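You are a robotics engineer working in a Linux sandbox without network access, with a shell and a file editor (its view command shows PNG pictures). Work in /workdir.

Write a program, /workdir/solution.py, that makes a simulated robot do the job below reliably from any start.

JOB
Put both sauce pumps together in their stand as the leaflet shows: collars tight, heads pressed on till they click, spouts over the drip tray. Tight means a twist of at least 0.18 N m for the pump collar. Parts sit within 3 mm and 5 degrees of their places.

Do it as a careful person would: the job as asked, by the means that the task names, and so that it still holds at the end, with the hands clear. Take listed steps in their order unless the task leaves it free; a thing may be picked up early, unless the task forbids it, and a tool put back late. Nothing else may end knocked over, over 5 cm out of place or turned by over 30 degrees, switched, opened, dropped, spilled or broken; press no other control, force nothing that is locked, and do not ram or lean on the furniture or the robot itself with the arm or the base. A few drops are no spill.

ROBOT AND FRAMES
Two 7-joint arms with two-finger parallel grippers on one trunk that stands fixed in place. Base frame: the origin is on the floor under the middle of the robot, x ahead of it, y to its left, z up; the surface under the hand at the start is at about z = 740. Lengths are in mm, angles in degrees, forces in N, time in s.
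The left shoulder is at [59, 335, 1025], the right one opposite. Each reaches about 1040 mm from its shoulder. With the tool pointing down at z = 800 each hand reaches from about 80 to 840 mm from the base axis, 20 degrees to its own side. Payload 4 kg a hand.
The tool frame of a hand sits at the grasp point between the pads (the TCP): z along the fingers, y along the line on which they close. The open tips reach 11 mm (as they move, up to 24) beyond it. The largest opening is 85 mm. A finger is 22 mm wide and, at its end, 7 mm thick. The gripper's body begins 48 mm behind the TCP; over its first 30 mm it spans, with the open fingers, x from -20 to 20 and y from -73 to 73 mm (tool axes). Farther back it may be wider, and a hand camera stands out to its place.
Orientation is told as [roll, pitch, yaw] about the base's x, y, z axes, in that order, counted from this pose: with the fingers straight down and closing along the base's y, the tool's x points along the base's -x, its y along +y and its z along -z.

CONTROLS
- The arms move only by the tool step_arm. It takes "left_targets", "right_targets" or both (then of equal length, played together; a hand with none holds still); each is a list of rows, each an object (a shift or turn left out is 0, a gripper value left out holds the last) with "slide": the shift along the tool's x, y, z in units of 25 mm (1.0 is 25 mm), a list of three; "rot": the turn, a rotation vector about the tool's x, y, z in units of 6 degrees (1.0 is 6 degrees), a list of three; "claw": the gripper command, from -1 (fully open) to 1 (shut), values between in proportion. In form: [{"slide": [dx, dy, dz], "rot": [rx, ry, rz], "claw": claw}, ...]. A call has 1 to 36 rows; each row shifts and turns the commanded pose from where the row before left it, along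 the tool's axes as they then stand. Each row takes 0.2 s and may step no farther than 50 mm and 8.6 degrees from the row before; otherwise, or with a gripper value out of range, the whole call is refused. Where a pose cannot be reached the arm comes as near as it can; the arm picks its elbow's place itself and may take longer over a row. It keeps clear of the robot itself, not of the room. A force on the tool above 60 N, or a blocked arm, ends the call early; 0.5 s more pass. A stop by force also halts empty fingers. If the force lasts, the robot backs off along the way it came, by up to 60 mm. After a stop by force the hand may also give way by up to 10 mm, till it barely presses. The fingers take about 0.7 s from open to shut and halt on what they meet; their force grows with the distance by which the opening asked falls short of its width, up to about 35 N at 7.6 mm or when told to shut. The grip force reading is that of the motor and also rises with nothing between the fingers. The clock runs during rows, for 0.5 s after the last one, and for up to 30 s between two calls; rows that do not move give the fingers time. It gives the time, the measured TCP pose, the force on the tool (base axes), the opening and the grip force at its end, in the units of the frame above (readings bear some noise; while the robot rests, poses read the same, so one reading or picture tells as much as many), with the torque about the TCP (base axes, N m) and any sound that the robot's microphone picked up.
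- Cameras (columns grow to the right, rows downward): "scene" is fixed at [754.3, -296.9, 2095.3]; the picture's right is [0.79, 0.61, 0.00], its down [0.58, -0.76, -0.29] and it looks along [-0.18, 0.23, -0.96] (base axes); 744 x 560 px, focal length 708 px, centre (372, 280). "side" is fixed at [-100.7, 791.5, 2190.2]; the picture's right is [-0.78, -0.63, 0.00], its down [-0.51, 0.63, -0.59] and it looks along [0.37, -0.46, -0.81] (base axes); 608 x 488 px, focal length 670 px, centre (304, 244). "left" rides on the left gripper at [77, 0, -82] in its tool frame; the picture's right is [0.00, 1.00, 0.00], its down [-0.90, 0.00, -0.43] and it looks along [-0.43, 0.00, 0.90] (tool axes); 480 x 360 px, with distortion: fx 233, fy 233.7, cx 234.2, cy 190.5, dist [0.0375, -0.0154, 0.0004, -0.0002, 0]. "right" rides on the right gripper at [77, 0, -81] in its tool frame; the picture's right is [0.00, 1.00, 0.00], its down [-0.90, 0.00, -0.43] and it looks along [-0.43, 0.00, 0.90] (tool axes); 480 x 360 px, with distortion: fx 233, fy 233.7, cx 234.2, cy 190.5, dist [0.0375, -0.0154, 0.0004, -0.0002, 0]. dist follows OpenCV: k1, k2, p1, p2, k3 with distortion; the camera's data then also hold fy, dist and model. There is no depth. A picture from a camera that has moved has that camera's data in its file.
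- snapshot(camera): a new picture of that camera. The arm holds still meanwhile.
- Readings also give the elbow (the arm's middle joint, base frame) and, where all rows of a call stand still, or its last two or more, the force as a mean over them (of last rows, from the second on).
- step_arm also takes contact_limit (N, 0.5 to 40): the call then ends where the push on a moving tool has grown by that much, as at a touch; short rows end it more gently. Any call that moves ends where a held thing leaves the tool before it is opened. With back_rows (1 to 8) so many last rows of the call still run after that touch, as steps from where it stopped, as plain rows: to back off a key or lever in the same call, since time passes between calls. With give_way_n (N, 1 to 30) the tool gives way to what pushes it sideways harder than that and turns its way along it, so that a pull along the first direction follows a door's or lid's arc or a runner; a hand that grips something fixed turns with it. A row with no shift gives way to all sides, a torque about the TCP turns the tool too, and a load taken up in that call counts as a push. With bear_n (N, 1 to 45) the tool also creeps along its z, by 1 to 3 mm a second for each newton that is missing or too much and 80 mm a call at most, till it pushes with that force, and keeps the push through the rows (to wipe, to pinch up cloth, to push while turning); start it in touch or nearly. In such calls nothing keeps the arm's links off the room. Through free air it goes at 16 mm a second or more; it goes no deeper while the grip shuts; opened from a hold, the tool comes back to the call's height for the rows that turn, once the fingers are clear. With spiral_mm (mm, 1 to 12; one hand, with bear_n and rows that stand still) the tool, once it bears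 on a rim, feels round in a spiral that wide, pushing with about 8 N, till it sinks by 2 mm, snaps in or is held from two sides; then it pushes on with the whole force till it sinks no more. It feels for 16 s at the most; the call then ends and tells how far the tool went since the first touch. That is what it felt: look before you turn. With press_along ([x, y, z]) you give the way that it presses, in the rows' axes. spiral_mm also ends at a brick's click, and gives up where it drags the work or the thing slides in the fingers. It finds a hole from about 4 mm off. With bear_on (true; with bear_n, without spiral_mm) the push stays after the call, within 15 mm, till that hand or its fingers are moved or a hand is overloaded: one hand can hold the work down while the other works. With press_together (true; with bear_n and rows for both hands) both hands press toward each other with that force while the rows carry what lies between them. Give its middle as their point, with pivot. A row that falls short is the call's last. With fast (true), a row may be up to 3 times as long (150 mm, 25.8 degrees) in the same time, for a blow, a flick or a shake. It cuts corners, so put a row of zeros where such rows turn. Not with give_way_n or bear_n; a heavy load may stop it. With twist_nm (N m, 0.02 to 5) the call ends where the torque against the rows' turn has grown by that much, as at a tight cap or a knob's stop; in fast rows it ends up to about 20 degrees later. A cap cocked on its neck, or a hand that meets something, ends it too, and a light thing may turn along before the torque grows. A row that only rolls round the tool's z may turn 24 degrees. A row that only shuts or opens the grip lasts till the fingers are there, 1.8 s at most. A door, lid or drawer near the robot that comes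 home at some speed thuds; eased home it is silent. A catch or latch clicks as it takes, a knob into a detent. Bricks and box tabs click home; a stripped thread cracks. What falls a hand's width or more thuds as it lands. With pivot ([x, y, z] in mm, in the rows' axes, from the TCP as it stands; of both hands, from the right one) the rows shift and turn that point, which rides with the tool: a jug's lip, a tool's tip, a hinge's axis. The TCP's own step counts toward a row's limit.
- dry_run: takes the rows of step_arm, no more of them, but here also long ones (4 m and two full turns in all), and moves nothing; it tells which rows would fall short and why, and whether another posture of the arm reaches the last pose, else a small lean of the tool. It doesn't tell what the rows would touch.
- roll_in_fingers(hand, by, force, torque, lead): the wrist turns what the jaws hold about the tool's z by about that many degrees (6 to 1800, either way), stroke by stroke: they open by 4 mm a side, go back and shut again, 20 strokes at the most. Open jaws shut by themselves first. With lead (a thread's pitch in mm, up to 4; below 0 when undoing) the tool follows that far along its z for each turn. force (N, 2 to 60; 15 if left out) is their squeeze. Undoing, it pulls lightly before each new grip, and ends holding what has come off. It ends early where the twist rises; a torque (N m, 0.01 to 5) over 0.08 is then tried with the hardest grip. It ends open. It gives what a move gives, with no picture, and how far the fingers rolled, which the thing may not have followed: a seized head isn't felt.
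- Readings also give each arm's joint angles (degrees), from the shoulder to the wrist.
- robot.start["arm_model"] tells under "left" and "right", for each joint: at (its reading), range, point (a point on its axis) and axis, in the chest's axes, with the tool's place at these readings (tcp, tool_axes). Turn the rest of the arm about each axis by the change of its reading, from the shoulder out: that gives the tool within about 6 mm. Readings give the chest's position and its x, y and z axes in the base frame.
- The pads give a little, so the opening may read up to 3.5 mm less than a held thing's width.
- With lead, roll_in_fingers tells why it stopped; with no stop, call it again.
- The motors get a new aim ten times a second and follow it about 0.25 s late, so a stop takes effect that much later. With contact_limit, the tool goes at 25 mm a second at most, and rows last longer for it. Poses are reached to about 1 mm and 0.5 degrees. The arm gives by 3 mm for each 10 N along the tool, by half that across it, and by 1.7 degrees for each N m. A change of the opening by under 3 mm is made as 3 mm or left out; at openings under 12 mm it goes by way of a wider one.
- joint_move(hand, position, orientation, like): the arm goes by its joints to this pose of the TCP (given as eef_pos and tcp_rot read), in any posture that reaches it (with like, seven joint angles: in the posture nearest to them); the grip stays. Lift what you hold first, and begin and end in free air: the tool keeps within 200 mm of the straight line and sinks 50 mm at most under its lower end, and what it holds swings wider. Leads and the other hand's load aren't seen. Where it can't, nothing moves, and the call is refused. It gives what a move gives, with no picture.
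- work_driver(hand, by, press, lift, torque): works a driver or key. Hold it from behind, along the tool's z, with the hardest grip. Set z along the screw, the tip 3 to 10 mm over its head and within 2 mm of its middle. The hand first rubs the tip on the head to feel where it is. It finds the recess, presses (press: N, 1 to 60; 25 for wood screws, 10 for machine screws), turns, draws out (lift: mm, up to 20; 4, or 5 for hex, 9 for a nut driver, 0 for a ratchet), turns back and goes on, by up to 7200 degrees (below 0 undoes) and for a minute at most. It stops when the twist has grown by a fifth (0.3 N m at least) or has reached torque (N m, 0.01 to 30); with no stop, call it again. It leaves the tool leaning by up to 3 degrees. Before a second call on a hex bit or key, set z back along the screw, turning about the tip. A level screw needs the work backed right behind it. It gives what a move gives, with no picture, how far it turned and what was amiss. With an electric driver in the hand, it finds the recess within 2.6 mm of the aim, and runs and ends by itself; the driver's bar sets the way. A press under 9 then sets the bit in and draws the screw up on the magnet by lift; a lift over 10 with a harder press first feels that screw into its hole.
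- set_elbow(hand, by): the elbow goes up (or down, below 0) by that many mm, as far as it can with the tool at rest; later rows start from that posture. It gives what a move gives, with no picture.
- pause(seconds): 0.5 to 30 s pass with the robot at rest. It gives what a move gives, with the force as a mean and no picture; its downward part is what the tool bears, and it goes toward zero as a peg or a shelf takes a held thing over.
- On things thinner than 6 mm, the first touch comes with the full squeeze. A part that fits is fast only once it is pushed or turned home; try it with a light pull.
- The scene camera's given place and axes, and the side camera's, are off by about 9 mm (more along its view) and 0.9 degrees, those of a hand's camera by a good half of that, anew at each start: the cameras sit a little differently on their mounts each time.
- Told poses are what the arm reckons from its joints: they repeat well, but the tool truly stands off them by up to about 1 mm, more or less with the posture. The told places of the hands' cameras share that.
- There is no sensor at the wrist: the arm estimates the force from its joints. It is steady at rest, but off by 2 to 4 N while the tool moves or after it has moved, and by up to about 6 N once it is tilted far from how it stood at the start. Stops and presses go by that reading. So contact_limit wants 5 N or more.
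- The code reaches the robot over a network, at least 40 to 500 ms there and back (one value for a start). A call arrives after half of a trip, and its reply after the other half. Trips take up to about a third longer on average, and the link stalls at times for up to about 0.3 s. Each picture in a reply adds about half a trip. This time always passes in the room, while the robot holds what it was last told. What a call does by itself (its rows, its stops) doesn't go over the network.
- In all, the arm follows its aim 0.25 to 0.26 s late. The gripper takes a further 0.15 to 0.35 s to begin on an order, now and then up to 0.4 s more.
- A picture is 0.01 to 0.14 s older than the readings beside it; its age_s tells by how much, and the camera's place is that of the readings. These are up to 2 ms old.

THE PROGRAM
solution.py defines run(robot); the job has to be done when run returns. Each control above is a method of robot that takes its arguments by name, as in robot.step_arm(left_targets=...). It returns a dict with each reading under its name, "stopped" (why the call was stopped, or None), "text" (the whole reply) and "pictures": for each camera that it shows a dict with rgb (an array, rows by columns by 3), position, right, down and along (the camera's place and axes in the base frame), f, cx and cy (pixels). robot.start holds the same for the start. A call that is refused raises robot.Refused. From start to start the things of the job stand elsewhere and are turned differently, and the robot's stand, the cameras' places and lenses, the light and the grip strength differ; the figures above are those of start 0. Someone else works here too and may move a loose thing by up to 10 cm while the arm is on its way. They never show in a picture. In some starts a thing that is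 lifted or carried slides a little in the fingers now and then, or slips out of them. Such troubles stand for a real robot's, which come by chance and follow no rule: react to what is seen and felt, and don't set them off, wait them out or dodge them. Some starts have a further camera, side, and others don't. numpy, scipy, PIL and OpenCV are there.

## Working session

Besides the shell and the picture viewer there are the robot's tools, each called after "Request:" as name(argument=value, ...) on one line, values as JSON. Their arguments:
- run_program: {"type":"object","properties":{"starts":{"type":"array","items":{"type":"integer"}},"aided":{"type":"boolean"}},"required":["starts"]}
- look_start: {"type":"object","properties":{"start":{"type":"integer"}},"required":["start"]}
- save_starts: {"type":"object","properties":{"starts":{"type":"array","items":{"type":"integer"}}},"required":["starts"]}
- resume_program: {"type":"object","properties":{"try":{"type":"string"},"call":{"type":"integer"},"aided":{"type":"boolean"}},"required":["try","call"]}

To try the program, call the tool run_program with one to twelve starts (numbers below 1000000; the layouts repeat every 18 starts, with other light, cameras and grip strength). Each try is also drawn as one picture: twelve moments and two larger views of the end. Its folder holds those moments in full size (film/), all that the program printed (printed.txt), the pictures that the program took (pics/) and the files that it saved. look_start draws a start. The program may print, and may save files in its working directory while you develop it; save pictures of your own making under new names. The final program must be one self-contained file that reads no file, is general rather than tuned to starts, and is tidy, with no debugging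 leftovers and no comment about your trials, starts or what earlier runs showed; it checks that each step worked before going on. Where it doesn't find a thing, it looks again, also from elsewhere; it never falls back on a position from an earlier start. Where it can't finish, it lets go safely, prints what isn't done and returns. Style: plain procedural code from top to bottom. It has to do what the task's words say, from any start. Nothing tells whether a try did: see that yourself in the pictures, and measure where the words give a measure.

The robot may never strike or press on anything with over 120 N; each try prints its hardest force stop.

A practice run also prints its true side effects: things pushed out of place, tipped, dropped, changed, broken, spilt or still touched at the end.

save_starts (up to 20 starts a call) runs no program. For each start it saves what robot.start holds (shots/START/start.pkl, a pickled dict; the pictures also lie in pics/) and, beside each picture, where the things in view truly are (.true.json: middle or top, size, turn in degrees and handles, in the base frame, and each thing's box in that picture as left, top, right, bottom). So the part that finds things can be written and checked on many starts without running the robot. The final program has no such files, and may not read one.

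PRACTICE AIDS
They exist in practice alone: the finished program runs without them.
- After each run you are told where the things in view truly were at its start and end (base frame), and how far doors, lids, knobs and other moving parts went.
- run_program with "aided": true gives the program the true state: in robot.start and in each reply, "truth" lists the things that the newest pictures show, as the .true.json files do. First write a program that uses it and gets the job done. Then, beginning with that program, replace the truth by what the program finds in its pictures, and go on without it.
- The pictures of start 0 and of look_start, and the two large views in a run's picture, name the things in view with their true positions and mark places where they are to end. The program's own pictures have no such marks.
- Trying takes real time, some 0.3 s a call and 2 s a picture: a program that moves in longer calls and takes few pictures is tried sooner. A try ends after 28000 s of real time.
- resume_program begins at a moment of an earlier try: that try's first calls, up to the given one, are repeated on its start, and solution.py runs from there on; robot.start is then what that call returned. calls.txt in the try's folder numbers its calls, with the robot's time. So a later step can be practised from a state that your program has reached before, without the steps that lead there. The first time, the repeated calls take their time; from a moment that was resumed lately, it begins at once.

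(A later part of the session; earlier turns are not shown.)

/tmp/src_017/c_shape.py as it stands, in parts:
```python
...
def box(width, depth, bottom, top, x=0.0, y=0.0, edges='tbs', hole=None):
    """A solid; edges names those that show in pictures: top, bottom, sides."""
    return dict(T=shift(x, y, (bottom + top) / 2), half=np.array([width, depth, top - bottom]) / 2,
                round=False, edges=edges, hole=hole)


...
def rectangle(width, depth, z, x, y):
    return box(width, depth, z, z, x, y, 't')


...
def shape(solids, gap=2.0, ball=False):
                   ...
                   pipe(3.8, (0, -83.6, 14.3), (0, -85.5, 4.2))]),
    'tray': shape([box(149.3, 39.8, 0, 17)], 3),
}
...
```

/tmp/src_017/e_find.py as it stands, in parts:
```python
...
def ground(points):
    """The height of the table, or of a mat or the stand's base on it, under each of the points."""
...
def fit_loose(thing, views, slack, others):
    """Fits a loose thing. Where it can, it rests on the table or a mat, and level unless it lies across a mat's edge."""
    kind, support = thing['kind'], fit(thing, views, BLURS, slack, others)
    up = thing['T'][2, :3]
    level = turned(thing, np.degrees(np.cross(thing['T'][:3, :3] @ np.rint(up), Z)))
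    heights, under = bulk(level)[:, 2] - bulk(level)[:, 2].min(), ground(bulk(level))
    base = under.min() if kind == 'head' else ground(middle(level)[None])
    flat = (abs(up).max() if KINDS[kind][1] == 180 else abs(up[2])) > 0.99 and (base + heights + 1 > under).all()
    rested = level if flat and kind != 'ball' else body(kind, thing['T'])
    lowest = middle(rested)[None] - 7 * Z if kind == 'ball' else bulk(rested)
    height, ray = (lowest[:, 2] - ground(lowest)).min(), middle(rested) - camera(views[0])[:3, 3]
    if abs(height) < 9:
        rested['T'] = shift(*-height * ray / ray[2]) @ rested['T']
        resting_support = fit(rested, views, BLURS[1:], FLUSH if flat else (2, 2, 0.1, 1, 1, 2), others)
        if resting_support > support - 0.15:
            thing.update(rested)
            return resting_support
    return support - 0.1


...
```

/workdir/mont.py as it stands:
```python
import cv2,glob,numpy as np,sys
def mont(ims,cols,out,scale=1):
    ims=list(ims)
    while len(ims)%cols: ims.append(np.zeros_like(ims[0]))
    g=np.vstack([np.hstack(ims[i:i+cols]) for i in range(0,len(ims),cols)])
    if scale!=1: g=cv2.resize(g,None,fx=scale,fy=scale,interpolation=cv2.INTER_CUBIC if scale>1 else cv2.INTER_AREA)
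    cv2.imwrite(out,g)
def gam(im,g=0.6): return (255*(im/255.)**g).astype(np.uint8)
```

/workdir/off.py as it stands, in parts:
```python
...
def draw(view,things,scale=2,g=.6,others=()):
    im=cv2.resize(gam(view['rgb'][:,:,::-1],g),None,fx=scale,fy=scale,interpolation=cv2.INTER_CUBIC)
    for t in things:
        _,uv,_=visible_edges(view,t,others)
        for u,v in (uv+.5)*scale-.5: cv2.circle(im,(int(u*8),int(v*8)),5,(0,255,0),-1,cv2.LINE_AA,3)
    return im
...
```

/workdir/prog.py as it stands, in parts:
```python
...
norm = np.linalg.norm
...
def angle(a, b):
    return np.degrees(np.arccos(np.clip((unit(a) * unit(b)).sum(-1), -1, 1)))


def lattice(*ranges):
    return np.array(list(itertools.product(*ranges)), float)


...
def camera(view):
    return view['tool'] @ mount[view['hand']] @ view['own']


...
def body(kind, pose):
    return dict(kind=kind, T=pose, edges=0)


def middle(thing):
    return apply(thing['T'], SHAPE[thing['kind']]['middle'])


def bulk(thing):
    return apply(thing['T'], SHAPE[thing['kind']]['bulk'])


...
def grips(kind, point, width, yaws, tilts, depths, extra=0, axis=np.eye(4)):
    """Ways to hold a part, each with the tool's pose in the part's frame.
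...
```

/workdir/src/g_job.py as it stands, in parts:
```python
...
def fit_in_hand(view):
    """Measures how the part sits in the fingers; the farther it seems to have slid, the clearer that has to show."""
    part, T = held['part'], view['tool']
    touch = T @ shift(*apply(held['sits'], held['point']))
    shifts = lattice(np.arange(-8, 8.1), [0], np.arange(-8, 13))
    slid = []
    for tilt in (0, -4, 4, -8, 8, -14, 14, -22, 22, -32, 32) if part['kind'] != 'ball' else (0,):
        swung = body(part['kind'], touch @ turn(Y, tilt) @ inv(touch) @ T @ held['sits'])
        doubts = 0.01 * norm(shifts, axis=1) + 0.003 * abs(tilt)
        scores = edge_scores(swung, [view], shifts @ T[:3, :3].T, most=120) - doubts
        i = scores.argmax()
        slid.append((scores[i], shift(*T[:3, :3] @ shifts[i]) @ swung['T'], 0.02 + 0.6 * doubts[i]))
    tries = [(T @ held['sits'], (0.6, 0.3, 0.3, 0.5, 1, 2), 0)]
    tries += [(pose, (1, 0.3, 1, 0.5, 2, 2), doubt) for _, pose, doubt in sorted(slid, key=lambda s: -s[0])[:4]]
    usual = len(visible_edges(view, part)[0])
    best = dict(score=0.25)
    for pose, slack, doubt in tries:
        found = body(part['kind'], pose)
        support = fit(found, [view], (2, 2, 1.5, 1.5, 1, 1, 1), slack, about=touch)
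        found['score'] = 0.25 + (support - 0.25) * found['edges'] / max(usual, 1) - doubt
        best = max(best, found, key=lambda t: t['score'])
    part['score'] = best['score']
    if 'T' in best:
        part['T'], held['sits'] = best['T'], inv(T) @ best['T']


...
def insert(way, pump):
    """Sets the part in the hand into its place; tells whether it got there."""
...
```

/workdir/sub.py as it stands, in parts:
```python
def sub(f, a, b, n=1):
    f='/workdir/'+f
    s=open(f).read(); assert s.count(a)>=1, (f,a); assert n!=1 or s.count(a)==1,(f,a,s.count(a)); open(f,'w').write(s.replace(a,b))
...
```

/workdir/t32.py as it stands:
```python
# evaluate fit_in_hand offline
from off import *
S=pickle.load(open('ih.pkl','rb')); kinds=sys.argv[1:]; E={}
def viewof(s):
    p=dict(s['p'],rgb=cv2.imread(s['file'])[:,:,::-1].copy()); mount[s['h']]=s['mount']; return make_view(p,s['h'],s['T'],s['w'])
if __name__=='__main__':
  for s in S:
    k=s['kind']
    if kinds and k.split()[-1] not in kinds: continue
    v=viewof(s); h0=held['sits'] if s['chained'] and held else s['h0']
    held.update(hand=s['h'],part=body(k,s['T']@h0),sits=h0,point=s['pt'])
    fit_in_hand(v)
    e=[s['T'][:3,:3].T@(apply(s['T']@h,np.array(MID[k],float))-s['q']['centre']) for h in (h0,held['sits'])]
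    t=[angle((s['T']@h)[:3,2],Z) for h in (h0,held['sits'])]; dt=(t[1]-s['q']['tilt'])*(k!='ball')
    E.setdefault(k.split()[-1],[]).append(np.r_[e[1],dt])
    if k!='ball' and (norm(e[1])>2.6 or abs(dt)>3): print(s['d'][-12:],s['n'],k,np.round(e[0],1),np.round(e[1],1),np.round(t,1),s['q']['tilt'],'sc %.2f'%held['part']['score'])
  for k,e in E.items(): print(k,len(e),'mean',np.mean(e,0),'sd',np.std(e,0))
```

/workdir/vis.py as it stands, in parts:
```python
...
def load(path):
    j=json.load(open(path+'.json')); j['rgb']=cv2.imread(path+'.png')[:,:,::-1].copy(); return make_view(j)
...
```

```bash
cd /workdir && cp -r src /tmp/src_017b && python t28.py 016 017 && time python t32.py 2>&1 | tail -70
```

```text
568
016_start102 74 plunger [0.6 0.1 0.2] [ 2.6  0.2 -0.5] [0.1 3.9] 0 sc 0.53
016_start102 101 tray [-0.1  0.1 -0.7] [6.4 0.1 4.9] [0.1 7.5] 0 sc 0.67
016_start102 102 tray [6.2 1.1 5.2] [6.3 1.4 5.4] [0.6 0.6] 7 sc 0.89
016_start103 36 lid [-2.1 -0.   2.2] [-1.7 -0.   1.7] [0.4 5. ] 1 sc 0.64
016_start103 37 lid [-1.2  0.2  2. ] [-1.1  0.2  1.6] [5.6 4.3] 1 sc 0.67
016_start105 74 plunger [-1.6  0.6  3.7] [-2.7  0.9  3.5] [0.1 1.5] 2 sc 0.57
016_start105 75 plunger [-1.9  0.2  3.6] [-1.2  0.1  3.5] [0.3 1.2] 1 sc 0.48
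016_start105 79 plunger [-2.  -0.5  4.7] [-2.7 -0.6  4.4] [0.3 0.3] 1 sc 0.50
016_start105 80 plunger [-2.1 -0.4  4.5] [-1.6 -0.4  4.3] [0.4 0.8] 1 sc 0.46
016_start106 74 plunger [ 3.  -0.  -8.1] [ 3.8  0.6 -6.7] [0.2 0.4] 0 sc 0.57
016_start106 75 plunger [ 3.3  1.2 -6.1] [ 2.4  1.1 -4.7] [0.5 0.6] 1 sc 0.55
016_start106 76 plunger [ 2.4  0.  -5.2] [ 2.1 -0.2 -5.2] [0.1 0.7] 0 sc 0.62
016_start106 77 plunger [ 1.6  1.1 -4.3] [ 0.8  0.6 -2.8] [0.9 0.6] 1 sc 0.63
016_start106 79 plunger [-1.5 -0.1  2.2] [-1.7 -0.3  2.2] [0.6 0.9] 1 sc 0.62
016_start106 99 head [-1.   0.5  2.2] [-1.2  0.3  2.3] [0.2 0.1] 0 sc 0.62
016_start107 69 plunger [ 1.3 -0.5 -2.3] [ 1.3 -0.3 -2.3] [0.3 0.3] 0 sc 0.59
016_start109 64 barrel [-0.3 -0.9  2. ] [ 0.  -1.1  1.8] [0.3 0.6] 4 sc 0.43
016_start109 96 plunger [-0.5 -0.   3.9] [-0.6  0.4  3.6] [0.7 1.4] 3 sc 0.49
016_start109 97 plunger [-0.8  0.3  3.4] [-2.1  0.4  2.5] [0.4 4.1] 4 sc 0.46
016_start109 98 plunger [-1.7  0.1  2.8] [-1.8 -0.   2.7] [7.6 8. ] 9 sc 0.48
016_start109 99 plunger [0.8 0.7 4.3] [-1.7  0.3  3.8] [11.2 15.2] 20 sc 0.51
016_start110 112 tray [-1.8 -2.1 -1.4] [-2.  -1.7 -1.2] [0.1 1.6] 2 sc 0.72
016_start110 113 tray [-2.2 -2.  -0.7] [-3.1 -2.   0.4] [0.2 0.4] 1 sc 0.71
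017_start108 107 head [-0.5 -1.   2.4] [-0.5 -0.9  2.7] [0.2 0.6] 1 sc 0.71
017_start108 113 tray [-2.5  0.4  1. ] [-2.4  0.7  1.1] [0.2 0.3] 0 sc 0.68
017_start111 110 head [0.3 0.2 1.5] [-0.2  0.1  2.7] [0.  0.6] 0 sc 0.59
017_start112 92 head [-1.4 -0.6  1.9] [-1.5 -0.7  2.1] [0.3 0.5] 1 sc 0.59
017_start112 96 tray [-0.9  0.3 -0.5] [-1.4  0.6 -3.3] [0.1 2.1] 0 sc 0.66
017_start112 99 tray [-4.6  0.8 -2.1] [6.5 0.5 9.8] [ 0.2 12.8] 4 sc 0.65
017_start112 100 tray [ 6.8 -0.9  9.2] [ 6.8 -0.8  9.2] [12.8 12.8] 4 sc 1.10
017_start112 103 tray [ 0.3  0.1 -0.8] [12.9 -0.1  8.1] [ 0.6 13.3] 1 sc 0.66
017_start112 104 tray [12.5 -1.3  8.9] [12.7 -1.3  8.9] [13. 13.] 0 sc 0.84
017_start112 127 tray [-0.1  0.3 -0.7] [12.5 -0.1  8.3] [ 0.2 12.8] 0 sc 0.64
017_start112 128 tray [12.6 -1.1  9. ] [12.7 -1.   9. ] [12.8 12.9] 0 sc 0.83
017_start112 132 tray [-3.5  1.7 -3.3] [-1.9  1.5  2.7] [0.4 3.5] 3 sc 0.70
017_start112 133 tray [-2.1  1.1  3. ] [-1.7  0.9  3.2] [0.1 0.5] 1 sc 0.83
017_start113 172 head [0.3 0.3 0.3] [-1.5  0.1  4.2] [0.5 6.7] 1 sc 0.60
017_start113 173 head [-1.3 -0.9  4.3] [-1.3 -0.9  4.3] [0.2 0.2] 6 sc 0.65
017_start113 174 head [-0.6 -0.8  9.9] [-2.  -0.8  2.1] [0.8 6.8] 7 sc 0.60
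017_start113 195 tray [-0.4 -1.   0.4] [ 5.4 -1.1  4.5] [0.2 6.5] 0 sc 0.76
017_start113 196 tray [5.4 0.1 5.2] [5.9 0.2 5.3] [0.1 0.6] 6 sc 0.84
017_start114 96 head [-1.7 -0.5  2.8] [-1.6 -0.5  2.8] [0.1 0.2] 0 sc 0.67
017_start114 97 head [-1.7 -0.1  3.4] [-1.7 -0.1  3.3] [0.2 0.6] 1 sc 0.70
017_start114 102 head [-1.6  0.1  2.1] [-1.6  0.2  2.4] [0.1 0.4] 0 sc 0.59
017_start115 72 plunger [-0.3 -0.2 -0.6] [ 1.6 -0.1 -0.1] [0.1 5.6] 0 sc 0.50
017_start115 88 head [-1.3 -0.4  2.2] [-1.5 -0.5  2.4] [0.1 0.4] 0 sc 0.70
017_start115 89 head [-1.2 -0.7  2.9] [-1.3 -0.8  3. ] [0.  0.1] 0 sc 0.67
017_start115 102 tray [-1.1  0.1 -0.7] [4.2 0.1 5. ] [0.2 6.2] 0 sc 0.68
017_start117 141 head [0.1 0.3 2.7] [0.3 0.4 2.9] [0.1 0.3] 0 sc 0.67
017_start119 67 plunger [-0.9  0.4  0. ] [0.1 0.5 0.4] [0.1 3.2] 0 sc 0.49
017_start119 87 head [-0.4  0.9 -1.5] [-2.3  0.   2.3] [0.5 2.6] 3 sc 0.62
017_start119 88 head [-1.8 -0.1  2.4] [-1.7 -0.4  2.6] [0.1 0.5] 0 sc 0.63
jar 74 mean [-0.57  0.    0.15  0.2 ] sd [0.47 0.44 0.45 0.22]
lid 73 mean [-0.93  0.13  0.23  0.21] sd [0.54 0.51 0.57 0.87]
barrel 69 mean [-0.54 -0.02 -0.04  0.04] sd [0.62 0.59 0.58 0.66]
ball 68 mean [-2.01  0.09  2.2   0.  ] sd [1.28 0.55 1.56 0.  ]
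plunger 82 mean [-0.09  0.1  -0.05  0.22] sd [1.06 0.56 1.76 1.22]
collar 76 mean [-0.15  0.04 -0.29  0.01] sd [0.47 0.5  0.48 1.07]
head 90 mean [-0.47 -0.22  1.2  -0.16] sd [0.66 0.52 1.06 1.07]
tray 36 mean [ 1.55 -0.06  2.26  2.29] sd [4.93 0.83 3.58 4.81]
real	0m58.536s
user	0m58.252s
sys	0m1.039s
```

```bash
cd /workdir && cat > t34.py <<'E'
from off import *
from t32 import viewof
S=[s for s in pickle.load(open('ih.pkl','rb')) if s['kind']=='tray' and not s['chained']]
ims=[]
for s in S[:12]:
    v=viewof(s); ims.append(draw(v,[body('tray',s['T']@s['h0'])],1,.7))
    print(s['d'][-12:],s['n'],s['pt'],angle(s['h0'][:3,2],-Z))
ims=[cv2.resize(i,None,fx=1,fy=1) for i in ims]
cv2.imwrite('v/a.png',np.vstack([np.hstack(ims[i:i+4]) for i in (0,4,8)]))
E
rm -f v/a.png; python t34.py
```

```text
016_start102 98 [45.  0. 12.] 0.09065036359400243
016_start102 101 [64.   0.  16.5] 44.902111382202996
016_start110 112 [64.   0.  16.5] 44.952991905666316
017_start108 111 [64.   0.  16.5] 45.017419236705386
017_start111 119 [64.   0.  16.5] 44.92088224285433
017_start112 96 [ 0.  0. 12.] 0.002284389258200528
017_start112 99 [64.   0.  16.5] 44.90636077643036
017_start112 103 [64.   0.  16.5] 45.10555510209272
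017_start112 116 [45.  0. 12.] 0.10115692298530228
017_start112 127 [64.   0.  16.5] 44.906638822717696
017_start112 131 [64.   0.  16.5] 44.911992728823066
017_start113 192 [ 0.  0. 12.] 15.037425794610288
```

View /workdir/v/a.png

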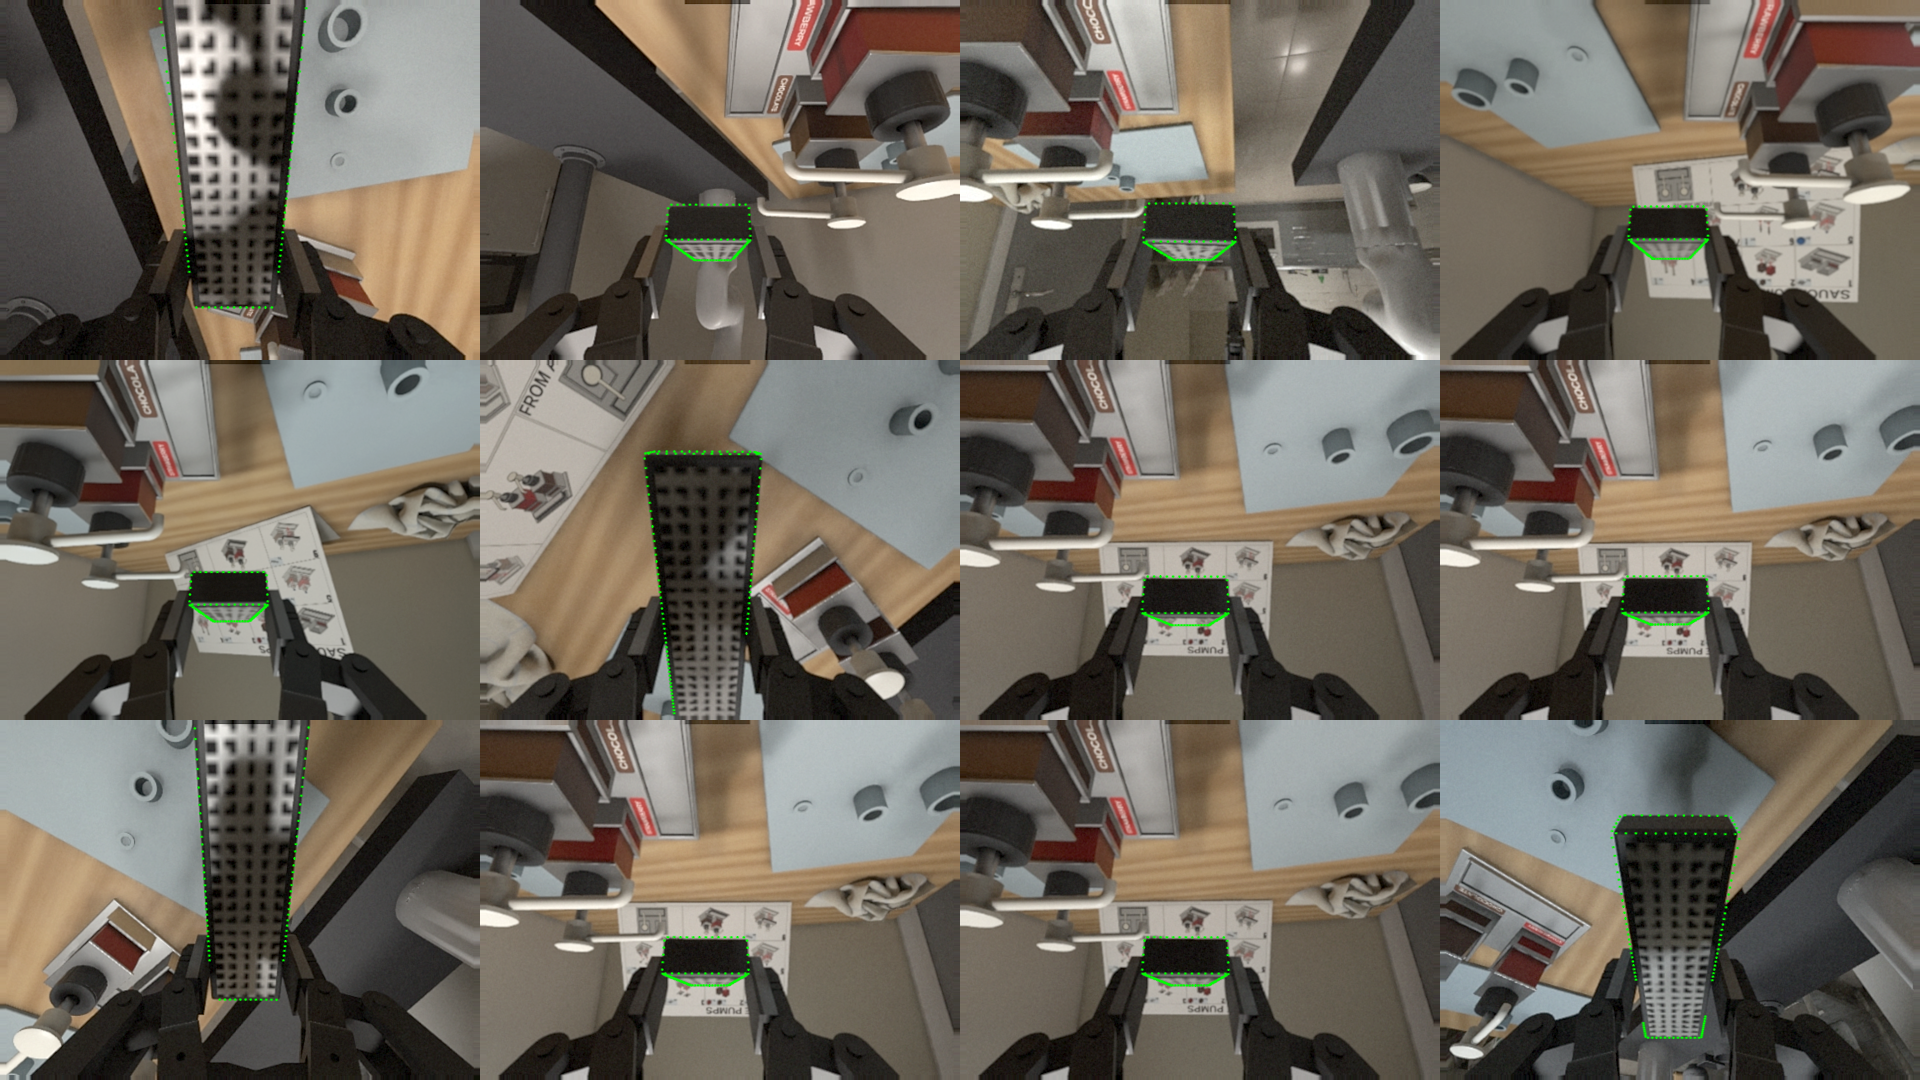

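```bash
cd /workdir && python - <<'E'
from sub import *
sub('src/g_job.py',"found['edges'] / max(usual, 1) - doubt","min(found['edges'] / max(usual, 1), 1) - doubt")
sub('src/e_find.py',"""    lowest = middle(rested)[None] - 7 * Z if kind == 'ball' else bulk(rested)
    height, ray = (lowest[:, 2] - ground(lowest)).min(), middle(rested) - camera(views[0])[:3, 3]
""","""    feet = middle(rested) + lattice((-7, 0, 7), (-7, 0, 7), [-7]) if kind == 'ball' else bulk(rested)
    height = min(feet[:, 2] - ground(feet), key=abs if kind == 'ball' else None)
    ray = middle(rested) - camera(views[0])[:3, 3]
""")
E
python t32.py tray; python - <<'E'
import sys; sys.path.insert(0,'/workdir')
from sub import *
sub('src/c_shape.py',"'tray': shape([box(149.3, 39.8, 0, 17)], 3),","'tray': shape([box(149.3, 39.8, 0, 17), rectangle(143, 34, 17, 0, 0)], 3),")
E
python t32.py tray
```

```text
016_start102 101 tray [-0.1  0.1 -0.7] [6.4 0.1 4.9] [0.1 7.5] 0 sc 0.67
016_start102 102 tray [6.2 1.1 5.2] [6.3 1.4 5.4] [0.6 0.6] 7 sc 0.88
016_start110 112 tray [-1.8 -2.1 -1.4] [-2.  -1.7 -1.2] [0.1 1.6] 2 sc 0.71
016_start110 113 tray [-2.2 -2.  -0.7] [-3.1 -2.   0.4] [0.2 0.4] 1 sc 0.70
017_start108 113 tray [-2.5  0.4  1. ] [-2.4  0.7  1.1] [0.2 0.3] 0 sc 0.68
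017_start112 96 tray [-0.9  0.3 -0.5] [-1.4  0.6 -3.3] [0.1 2.1] 0 sc 0.66
017_start112 99 tray [-4.6  0.8 -2.1] [6.5 0.5 9.8] [ 0.2 12.8] 4 sc 0.65
017_start112 100 tray [ 6.8 -0.9  9.2] [ 6.8 -0.8  9.2] [12.8 12.8] 4 sc 0.87
017_start112 103 tray [ 0.3  0.1 -0.8] [12.9 -0.1  8.1] [ 0.6 13.3] 1 sc 0.66
017_start112 104 tray [12.5 -1.3  8.9] [12.7 -1.3  8.9] [13. 13.] 0 sc 0.84
017_start112 127 tray [-0.1  0.3 -0.7] [12.5 -0.1  8.3] [ 0.2 12.8] 0 sc 0.64
017_start112 128 tray [12.6 -1.1  9. ] [12.7 -1.   9. ] [12.8 12.9] 0 sc 0.83
017_start112 132 tray [-3.5  1.7 -3.3] [-1.9  1.5  2.7] [0.4 3.5] 3 sc 0.70
017_start112 133 tray [-2.1  1.1  3. ] [-1.7  0.9  3.2] [0.1 0.5] 1 sc 0.83
017_start113 195 tray [-0.4 -1.   0.4] [ 5.4 -1.1  4.5] [0.2 6.5] 0 sc 0.76
017_start113 196 tray [5.4 0.1 5.2] [5.9 0.2 5.3] [0.1 0.6] 6 sc 0.84
017_start115 102 tray [-1.1  0.1 -0.7] [4.2 0.1 5. ] [0.2 6.2] 0 sc 0.68
tray 36 mean [ 1.6  -0.07  2.2   2.31] sd [4.9  0.83 3.61 4.8 ]
016_start102 101 tray [-0.1  0.1 -0.7] [2.7 0.5 2.6] [0.1 3.8] 0 sc 0.48
016_start102 102 tray [2.5 1.6 3. ] [2.1 3.6 2.8] [3.2 3.4] 7 sc 0.62
016_start110 112 tray [-1.8 -2.1 -1.4] [ 5.5 -3.5  2.1] [0.1 5.8] 2 sc 0.56
016_start110 113 tray [ 5.3 -3.8  2.7] [ 4.9 -3.8  3.3] [6. 7.] 1 sc 0.68
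017_start111 119 tray [-1.5  1.1 -0.1] [2.4 2.5 7.6] [0.4 5.3] 0 sc 0.56
017_start111 120 tray [2.5 1.8 7.4] [2.5 2.6 7.3] [6.1 6. ] 0 sc 0.73
017_start112 99 tray [-4.6  0.8 -2.1] [-2.6  3.  -0.3] [0.2 2.5] 4 sc 0.55
017_start112 103 tray [ 0.3  0.1 -0.8] [ 2.2 -0.1  5.9] [0.6 5. ] 1 sc 0.54
017_start112 104 tray [ 1.8 -1.3  6.7] [ 0.9 -1.4  6.2] [4.7 3.9] 0 sc 0.76
017_start112 131 tray [-0.3  0.1 -0.3] [-1.3  2.2  0.5] [0.4 0.6] 0 sc 0.57
017_start112 132 tray [-4.3  2.4 -2.8] [-1.4  2.1 -0.6] [0.7 2.5] 3 sc 0.65
017_start113 196 tray [-0.8  1.  -0.4] [5.2 0.9 5.5] [6.4 0.3] 6 sc 0.58
017_start114 106 tray [-0.5 -0.6 -0.5] [ 6.3 -2.1  4.1] [0.2 6.6] 0 sc 0.53
017_start114 107 tray [ 6.5 -1.9  4.6] [ 6.5 -0.6  5.1] [6.6 7.7] 0 sc 0.77
017_start115 102 tray [-0.9 -1.6 -0.5] [ 3.1 -1.1  6.7] [0.8 6.2] 0 sc 0.58
017_start117 150 tray [-1.3 -0.7  0.3] [ 4.3 -0.6  5.1] [0.2 6.5] 0 sc 0.62
017_start117 151 tray [ 4.8 -0.3  5.8] [ 5.5 -0.4  6.2] [6.4 7.1] 0 sc 0.81
tray 36 mean [0.77 0.24 1.73 1.71] sd [2.74 1.58 2.87 3.09]
```

```bash
cd /workdir && python - <<'E'
from sub import *
sub('src/c_shape.py',", rectangle(143, 34, 17, 0, 0)], 3),","], 3),")
sub('src/g_job.py',"0.02 + 0.6 * doubts[i]))","0.02 + 0.6 * doubts[i] + 0.15 * (part['kind'] == 'tray')))")
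E
python t32.py
```

```text
016_start102 74 plunger [0.6 0.1 0.2] [ 0.7  0.2 -2.1] [0.1 3.1] 0 sc 0.52
016_start103 36 lid [-2.1 -0.   2.2] [-1.7 -0.   1.7] [0.4 5. ] 1 sc 0.64
016_start103 37 lid [-1.2  0.2  2. ] [-1.1  0.2  1.6] [5.6 4.3] 1 sc 0.66
016_start105 74 plunger [-1.6  0.6  3.7] [-2.7  0.9  3.5] [0.1 1.5] 2 sc 0.56
016_start105 75 plunger [-1.9  0.2  3.6] [-1.2  0.1  3.5] [0.3 1.2] 1 sc 0.47
016_start105 79 plunger [-2.  -0.5  4.7] [-2.7 -0.6  4.4] [0.3 0.3] 1 sc 0.50
016_start105 80 plunger [-2.1 -0.4  4.5] [-1.6 -0.4  4.3] [0.4 0.8] 1 sc 0.45
016_start106 74 plunger [ 3.  -0.  -8.1] [ 3.8  0.6 -6.7] [0.2 0.4] 0 sc 0.55
016_start106 75 plunger [ 3.3  1.2 -6.1] [ 2.4  1.1 -4.7] [0.5 0.6] 1 sc 0.55
016_start106 76 plunger [ 2.4  0.  -5.2] [ 2.1 -0.2 -5.2] [0.1 0.7] 0 sc 0.62
016_start106 77 plunger [ 1.6  1.1 -4.3] [ 0.8  0.6 -2.8] [0.9 0.6] 1 sc 0.60
016_start106 79 plunger [-1.5 -0.1  2.2] [-1.7 -0.3  2.2] [0.6 0.9] 1 sc 0.61
016_start106 99 head [-1.   0.5  2.2] [-1.2  0.3  2.3] [0.2 0.1] 0 sc 0.62
016_start109 64 barrel [-0.3 -0.9  2. ] [ 0.  -1.1  1.8] [0.3 0.6] 4 sc 0.43
016_start109 99 plunger [1.6 0.8 1.9] [-0.5  0.3  1.5] [12.6 15.7] 20 sc 0.50
016_start110 112 tray [-1.8 -2.1 -1.4] [-2.  -1.7 -1.2] [0.1 1.6] 2 sc 0.71
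016_start110 113 tray [-2.2 -2.  -0.7] [-2.4 -2.  -0.4] [0.2 0.5] 1 sc 0.68
017_start108 107 head [-0.5 -1.   2.4] [-0.5 -0.9  2.7] [0.2 0.6] 1 sc 0.70
017_start111 110 head [0.3 0.2 1.5] [-0.2  0.1  2.7] [0.  0.6] 0 sc 0.59
017_start112 92 head [-1.4 -0.6  1.9] [-1.5 -0.7  2.1] [0.3 0.5] 1 sc 0.59
017_start112 99 tray [-4.6  0.8 -2.1] [-2.6  2.1 -0.4] [0.2 2.4] 4 sc 0.55
017_start113 174 head [ 0.4 -0.6  6.7] [-1.8 -0.5  2.2] [6.6 6.9] 7 sc 0.64
017_start114 96 head [-1.7 -0.5  2.8] [-1.6 -0.5  2.8] [0.1 0.2] 0 sc 0.67
017_start114 97 head [-1.7 -0.1  3.4] [-1.7 -0.1  3.3] [0.2 0.6] 1 sc 0.68
017_start114 102 head [-1.6  0.1  2.1] [-1.6  0.2  2.4] [0.1 0.4] 0 sc 0.59
017_start115 72 plunger [-0.3 -0.2 -0.6] [ 1.6 -0.1 -0.1] [0.1 5.6] 0 sc 0.49
017_start115 89 head [-0.8 -0.8  2.5] [-1.  -0.8  2.5] [0.2 0.2] 0 sc 0.67
017_start117 141 head [0.1 0.3 2.7] [0.3 0.4 2.9] [0.1 0.3] 0 sc 0.67
017_start119 87 head [-0.4  0.9 -1.5] [-2.3  0.   2.3] [0.5 2.6] 3 sc 0.61
017_start119 88 head [-1.8 -0.1  2.4] [-1.7 -0.4  2.6] [0.1 0.5] 0 sc 0.62
jar 74 mean [-0.57  0.    0.15  0.2 ] sd [0.47 0.44 0.45 0.22]
lid 73 mean [-0.93  0.13  0.23  0.21] sd [0.54 0.51 0.57 0.87]
barrel 69 mean [-0.5  -0.02 -0.1   0.04] sd [0.58 0.59 0.54 0.66]
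ball 68 mean [-2.    0.09  2.19  0.  ] sd [1.29 0.55 1.58 0.  ]
plunger 82 mean [-0.12  0.1  -0.18  0.27] sd [0.98 0.56 1.6  1.08]
collar 76 mean [-0.15  0.04 -0.29  0.01] sd [0.47 0.5  0.48 1.07]
head 90 mean [-0.44 -0.22  1.12 -0.17] sd [0.63 0.52 0.94 0.64]
tray 36 mean [-1.14  0.15 -0.24  0.11] sd [0.68 0.88 0.72 0.52]
```

```bash
cd /workdir; cat t29.py; ls runs/017_start113; cat runs/017_start113/printed.txt | tail -20
```

```text
from off import *
import sys
def toolof(r,h):
    T=shift(*r[h+'_eef_pos']); T[:3,:3]=Rotation.from_euler('xyz',r[h+'_tcp_rot'],degrees=True).as_matrix(); return T@DOWN
for d in sorted(sum([glob.glob('/workdir/runs/%s_*'%a) for a in sys.argv[1:]],[])):
    L=pickle.load(open(d+'/log.pkl','rb')); truth=[]; cur=None; last=L[0][2]; out=[]
    for i,(n,k,r) in enumerate(L):
        if n=='snapshot':
            truth=r.get('truth',[])
            if cur and k['camera']==cur['h']:
                T=toolof(last,cur['h']); c=[q for q in truth if q['name']==cur['name']]
                if c:
                    q=min(c,key=lambda q:norm(apply(inv(T),np.array(q['centre']))-cur['c']))
                    e=apply(inv(T),np.array(q['centre']))-cur['c']; et=angle(T[:3,:3]@cur['up'],Z)
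                    if not cur.get('said') and (norm(e)>2.2 or (abs(q['tilt']-et)>2.5 and 'ball' not in cur['name'] and cur['t0']<2)):
                        out.append('%s@%d dt%.0f %s t%.0f/%.0f'%(cur['name'].split()[-1],i,last['time']-cur['time'],np.round(e).astype(int),q['tilt'],et)); cur['said']=1
        elif n!='dry_run':
            last=r
            for h in HANDS:
                rows=k.get(h+'_targets') or [{}]
                if 'claw' in rows[0]:
                    cur=None
                    if rows[0]['claw']==1 and r[h+'_width']>5:
                        T=toolof(r,h); c=[q for q in truth if q['name'] in KIND]
                        q=min(c,key=lambda q:norm(np.array(q['centre'])[:2]-T[:2,3]))
                        if 'tray' in q['name'] or norm(np.array(q['centre'])[:2]-T[:2,3])<45:
                            cur=dict(h=h,name=q['name'],c=apply(inv(T),np.array(q['centre'])),up=T[2,:3],time=r['time'],t0=q['tilt'])
            if r.get('stopped') and 'left the tool' in r['stopped']:
                out.append('DROP %s@%d dt%.1f'%(cur and cur['name'],i,r['time']-(cur['time'] if cur else 0))); cur=None
    print(os.path.basename(d),'; '.join(out))
backdrop.pkl
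calls.txt
film
film.png
inhand.pkl
log.pkl
pics
printed.txt
solution.py
state119.pkl
state166.pkl
state185.pkl
state204.pkl
state224.pkl
state444.pkl
state462.pkl
state481.pkl
state508.pkl
state536.pkl
state579.pkl
state58.pkl
state601.pkl
state77.pkl
state96.pkl
trace.txt
Both pumps are put together.
 str:44 cho:30 lid:48 lid:73 bar:29 bar:28 bal:30 bal:358 plu:26 plu:27 col:100 col:106 hea:72 hea:38 tra:108 | real 1146 cpu 83 calls 664
```

```bash
cd /workdir && cat > t35.py <<'E'
# jumps of things between snapshots while not near a hand; final pose errors
from off import *
for d in sorted(sum([glob.glob('/workdir/runs/%s_*'%a) for a in sys.argv[1:]],[])):
    L=pickle.load(open(d+'/log.pkl','rb')); known={}; out=[]; last=L[0][2]; grips=[]
    final={}
    for i,(n,k,r) in enumerate(L):
        if n=='snapshot':
            for q in r.get('truth',[]):
                c=np.array(q['centre'],float); lst=known.setdefault(q['name'],[])
                two=q['name'] in ('jar lid','pump barrel','valve ball','pump plunger','pump collar','pump head')
                if len(lst)<1+two and all(norm(c-o['c'])>30 for o in lst): lst.append(dict(c=c,i=i,q=q)); continue
                o=min(lst,key=lambda o:norm(c-o['c']))
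                if norm(c-o['c'])>8 and not any(j>o['i']-3 for j in grips): out.append('%s@%d-%d %s'%(q['name'],o['i'],i,np.round(c-o['c']).astype(int)))
                o.update(c=c,i=i,q=q)
        elif n!='dry_run':
            last=r
            if min(r['left_width'],r['right_width'])<80 and max(r['left_grasp_force'],r['right_grasp_force'])>10: grips.append(i)
    st=known['pump stand'][0]['q']
    yaws=[(o['q']['yaw']-st['yaw']+180)%360-180 for o in known['pump head']]; tl=[o['q']['tilt'] for o in known['pump head']]
    print(os.path.basename(d),'head yaw',yaws,'tilt',tl,'|','; '.join(out[:4]))
E
python t35.py 015 016 017
```

```text
015_start100 head yaw [74.0, -175.0] tilt [7, 7] | jar lid@112-112 [ -10 -174  -70]; jar lid@112-117 [ 10 174  70]; jar lid@117-117 [ -10 -174  -70]; jar lid@117-119 [ 10 174  70]
015_start101 head yaw [-57.0, -5.0] tilt [7, 0] | pump parts board@9-11 [  0 490   0]; pump parts board@77-82 [   0 -490    0]; pump parts board@96-100 [   0 -490    0]; jar lid@115-115 [-113 -177   70]
015_start102 head yaw [136.0, 121.0] tilt [0, 0] | jar lid@132-132 [49 83  0]; jar lid@132-136 [-49 -83   0]; jar lid@136-136 [49 83  0]; jar lid@136-138 [-49 -83   0]
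015_start103 head yaw [129.0, -87.0] tilt [7, 0] | jar lid@133-133 [97  0  0]; jar lid@133-138 [-97   0   0]; jar lid@138-138 [97  0  0]; jar lid@138-140 [-97   0   0]
015_start104 head yaw [40.0, -6.0] tilt [0, 0] | chocolate jar@112-114 [ 82 -28   0]
015_start105 head yaw [165.0, 79.0] tilt [0, 0] | jar lid@114-114 [  42 -174  -70]; jar lid@114-119 [-42 174  70]; jar lid@119-119 [  42 -174  -70]; jar lid@119-121 [-42 174  70]
015_start106 head yaw [-88.0, -6.0] tilt [0, 0] | jar lid@165-165 [ -6 -96   0]; jar lid@165-168 [ 6 96  0]; jar lid@168-168 [ -6 -96   0]; jar lid@168-170 [ 6 96  0]
015_start107 head yaw [-153.0, 0.0] tilt [0, 1] | jar lid@133-133 [ 94 -20   0]; jar lid@133-138 [-94  20   0]; jar lid@138-138 [ 94 -20   0]; jar lid@138-140 [-94  20   0]
015_start109 head yaw [157.0, 86.0] tilt [0, 0] | jar lid@173-173 [ 91 -32   0]; jar lid@173-178 [-91  32   0]; jar lid@178-178 [ 91 -32   0]; jar lid@178-180 [-91  32   0]
016_start100 head yaw [74.0, -175.0] tilt [7, 7] | jar lid@134-134 [  -8 -174  -70]; jar lid@134-139 [  8 174  70]; jar lid@139-139 [  -8 -174  -70]; jar lid@139-141 [  8 174  70]
016_start101 head yaw [-57.0, -5.0] tilt [7, 0] | pump parts board@9-11 [  0 490   0]; chocolate jar@77-82 [-25  18   0]; pump parts board@77-82 [   0 -490    0]
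016_start102 head yaw [0.0, 121.0] tilt [0, 0] | jar lid@132-132 [50 82  0]; jar lid@132-137 [-50 -82   0]; jar lid@137-137 [50 82  0]; jar lid@137-139 [-50 -82   0]
016_start103 head yaw [129.0, -87.0] tilt [7, 0] | jar lid@114-114 [  33 -160  -70]; jar lid@114-119 [-33 160  70]; jar lid@119-119 [  33 -160  -70]; jar lid@119-121 [-33 160  70]
016_start105 head yaw [165.0, 79.0] tilt [0, 0] | jar lid@138-138 [  42 -174  -70]; jar lid@138-143 [-42 174  70]; jar lid@143-143 [  42 -174  -70]; jar lid@143-145 [-42 174  70]
016_start106 head yaw [106.0, -6.0] tilt [176, 0] | jar lid@137-137 [ -5 -96   0]; jar lid@137-142 [ 5 96  0]; jar lid@142-142 [ -5 -96   0]; jar lid@142-144 [ 5 96  0]
016_start107 head yaw [-153.0, -27.0] tilt [0, 0] | jar lid@133-133 [ 93 -20   0]; jar lid@133-138 [-93  20   0]; jar lid@138-138 [ 93 -20   0]; jar lid@138-140 [-93  20   0]
016_start109 head yaw [157.0, 86.0] tilt [0, 0] | jar lid@165-165 [ 90 -31   0]; jar lid@165-170 [-90  31   0]; jar lid@170-170 [ 90 -31   0]; jar lid@170-172 [-90  31   0]
016_start110 head yaw [0.0, -61.0] tilt [0, 0] | jar lid@133-133 [16 95  0]; jar lid@133-138 [-16 -95   0]; jar lid@138-138 [16 95  0]; jar lid@138-140 [-16 -95   0]
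017_start108 head yaw [-107.0, 0.0] tilt [7, 1] | jar lid@134-134 [-94  23   0]; jar lid@134-139 [ 94 -23   0]; jar lid@139-139 [-94  23   0]; jar lid@139-141 [ 94 -23   0]
017_start111 head yaw [0.0, -156.0] tilt [3, 0] | jar lid@115-115 [  68 -137  -70]; jar lid@115-120 [-68 137  70]; jar lid@120-120 [  68 -137  -70]; jar lid@120-122 [-68 137  70]
017_start112 head yaw [1.0, -166.0] tilt [1, 0] | jar lid@131-131 [ 92 -26   0]; jar lid@131-135 [-92  26   0]; jar lid@135-135 [ 92 -26   0]; jar lid@135-137 [-92  26   0]
017_start113 head yaw [175.0, 0.0] tilt [7, 2] | jar lid@119-119 [  35 -220  -70]; jar lid@119-125 [-35 220  70]; jar lid@125-125 [  35 -220  -70]; jar lid@125-127 [-35 220  70]
017_start114 head yaw [0.0, 116.0] tilt [2, 0] | jar lid@120-122 [-49 -21   0]; jar lid@157-157 [ -9 -96   0]; jar lid@157-161 [ 9 96  0]; jar lid@161-161 [ -9 -96   0]
017_start115 head yaw [1.0, 93.0] tilt [1, 0] | jar lid@113-113 [ -67 -123   70]; jar lid@113-118 [ 67 123 -70]; jar lid@118-118 [ -67 -123   70]; jar lid@118-120 [ 67 123 -70]
017_start116 head yaw [-1.0, -99.0] tilt [2, 0] | jar lid@132-132 [76 57  0]; jar lid@132-136 [-76 -57   0]; jar lid@136-136 [76 57  0]; jar lid@136-138 [-76 -57   0]
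017_start117 head yaw [-78.0, 0.0] tilt [7, 1] | jar lid@135-135 [  1 -94   0]; jar lid@135-140 [-1 94  0]; jar lid@140-140 [  1 -94   0]; jar lid@140-142 [-1 94  0]
017_start119 head yaw [1.0, -5.0] tilt [0, 0] | jar lid@133-133 [-82  52   0]; jar lid@133-137 [ 82 -52   0]; jar lid@137-137 [-82  52   0]; jar lid@137-139 [ 82 -52   0]
```

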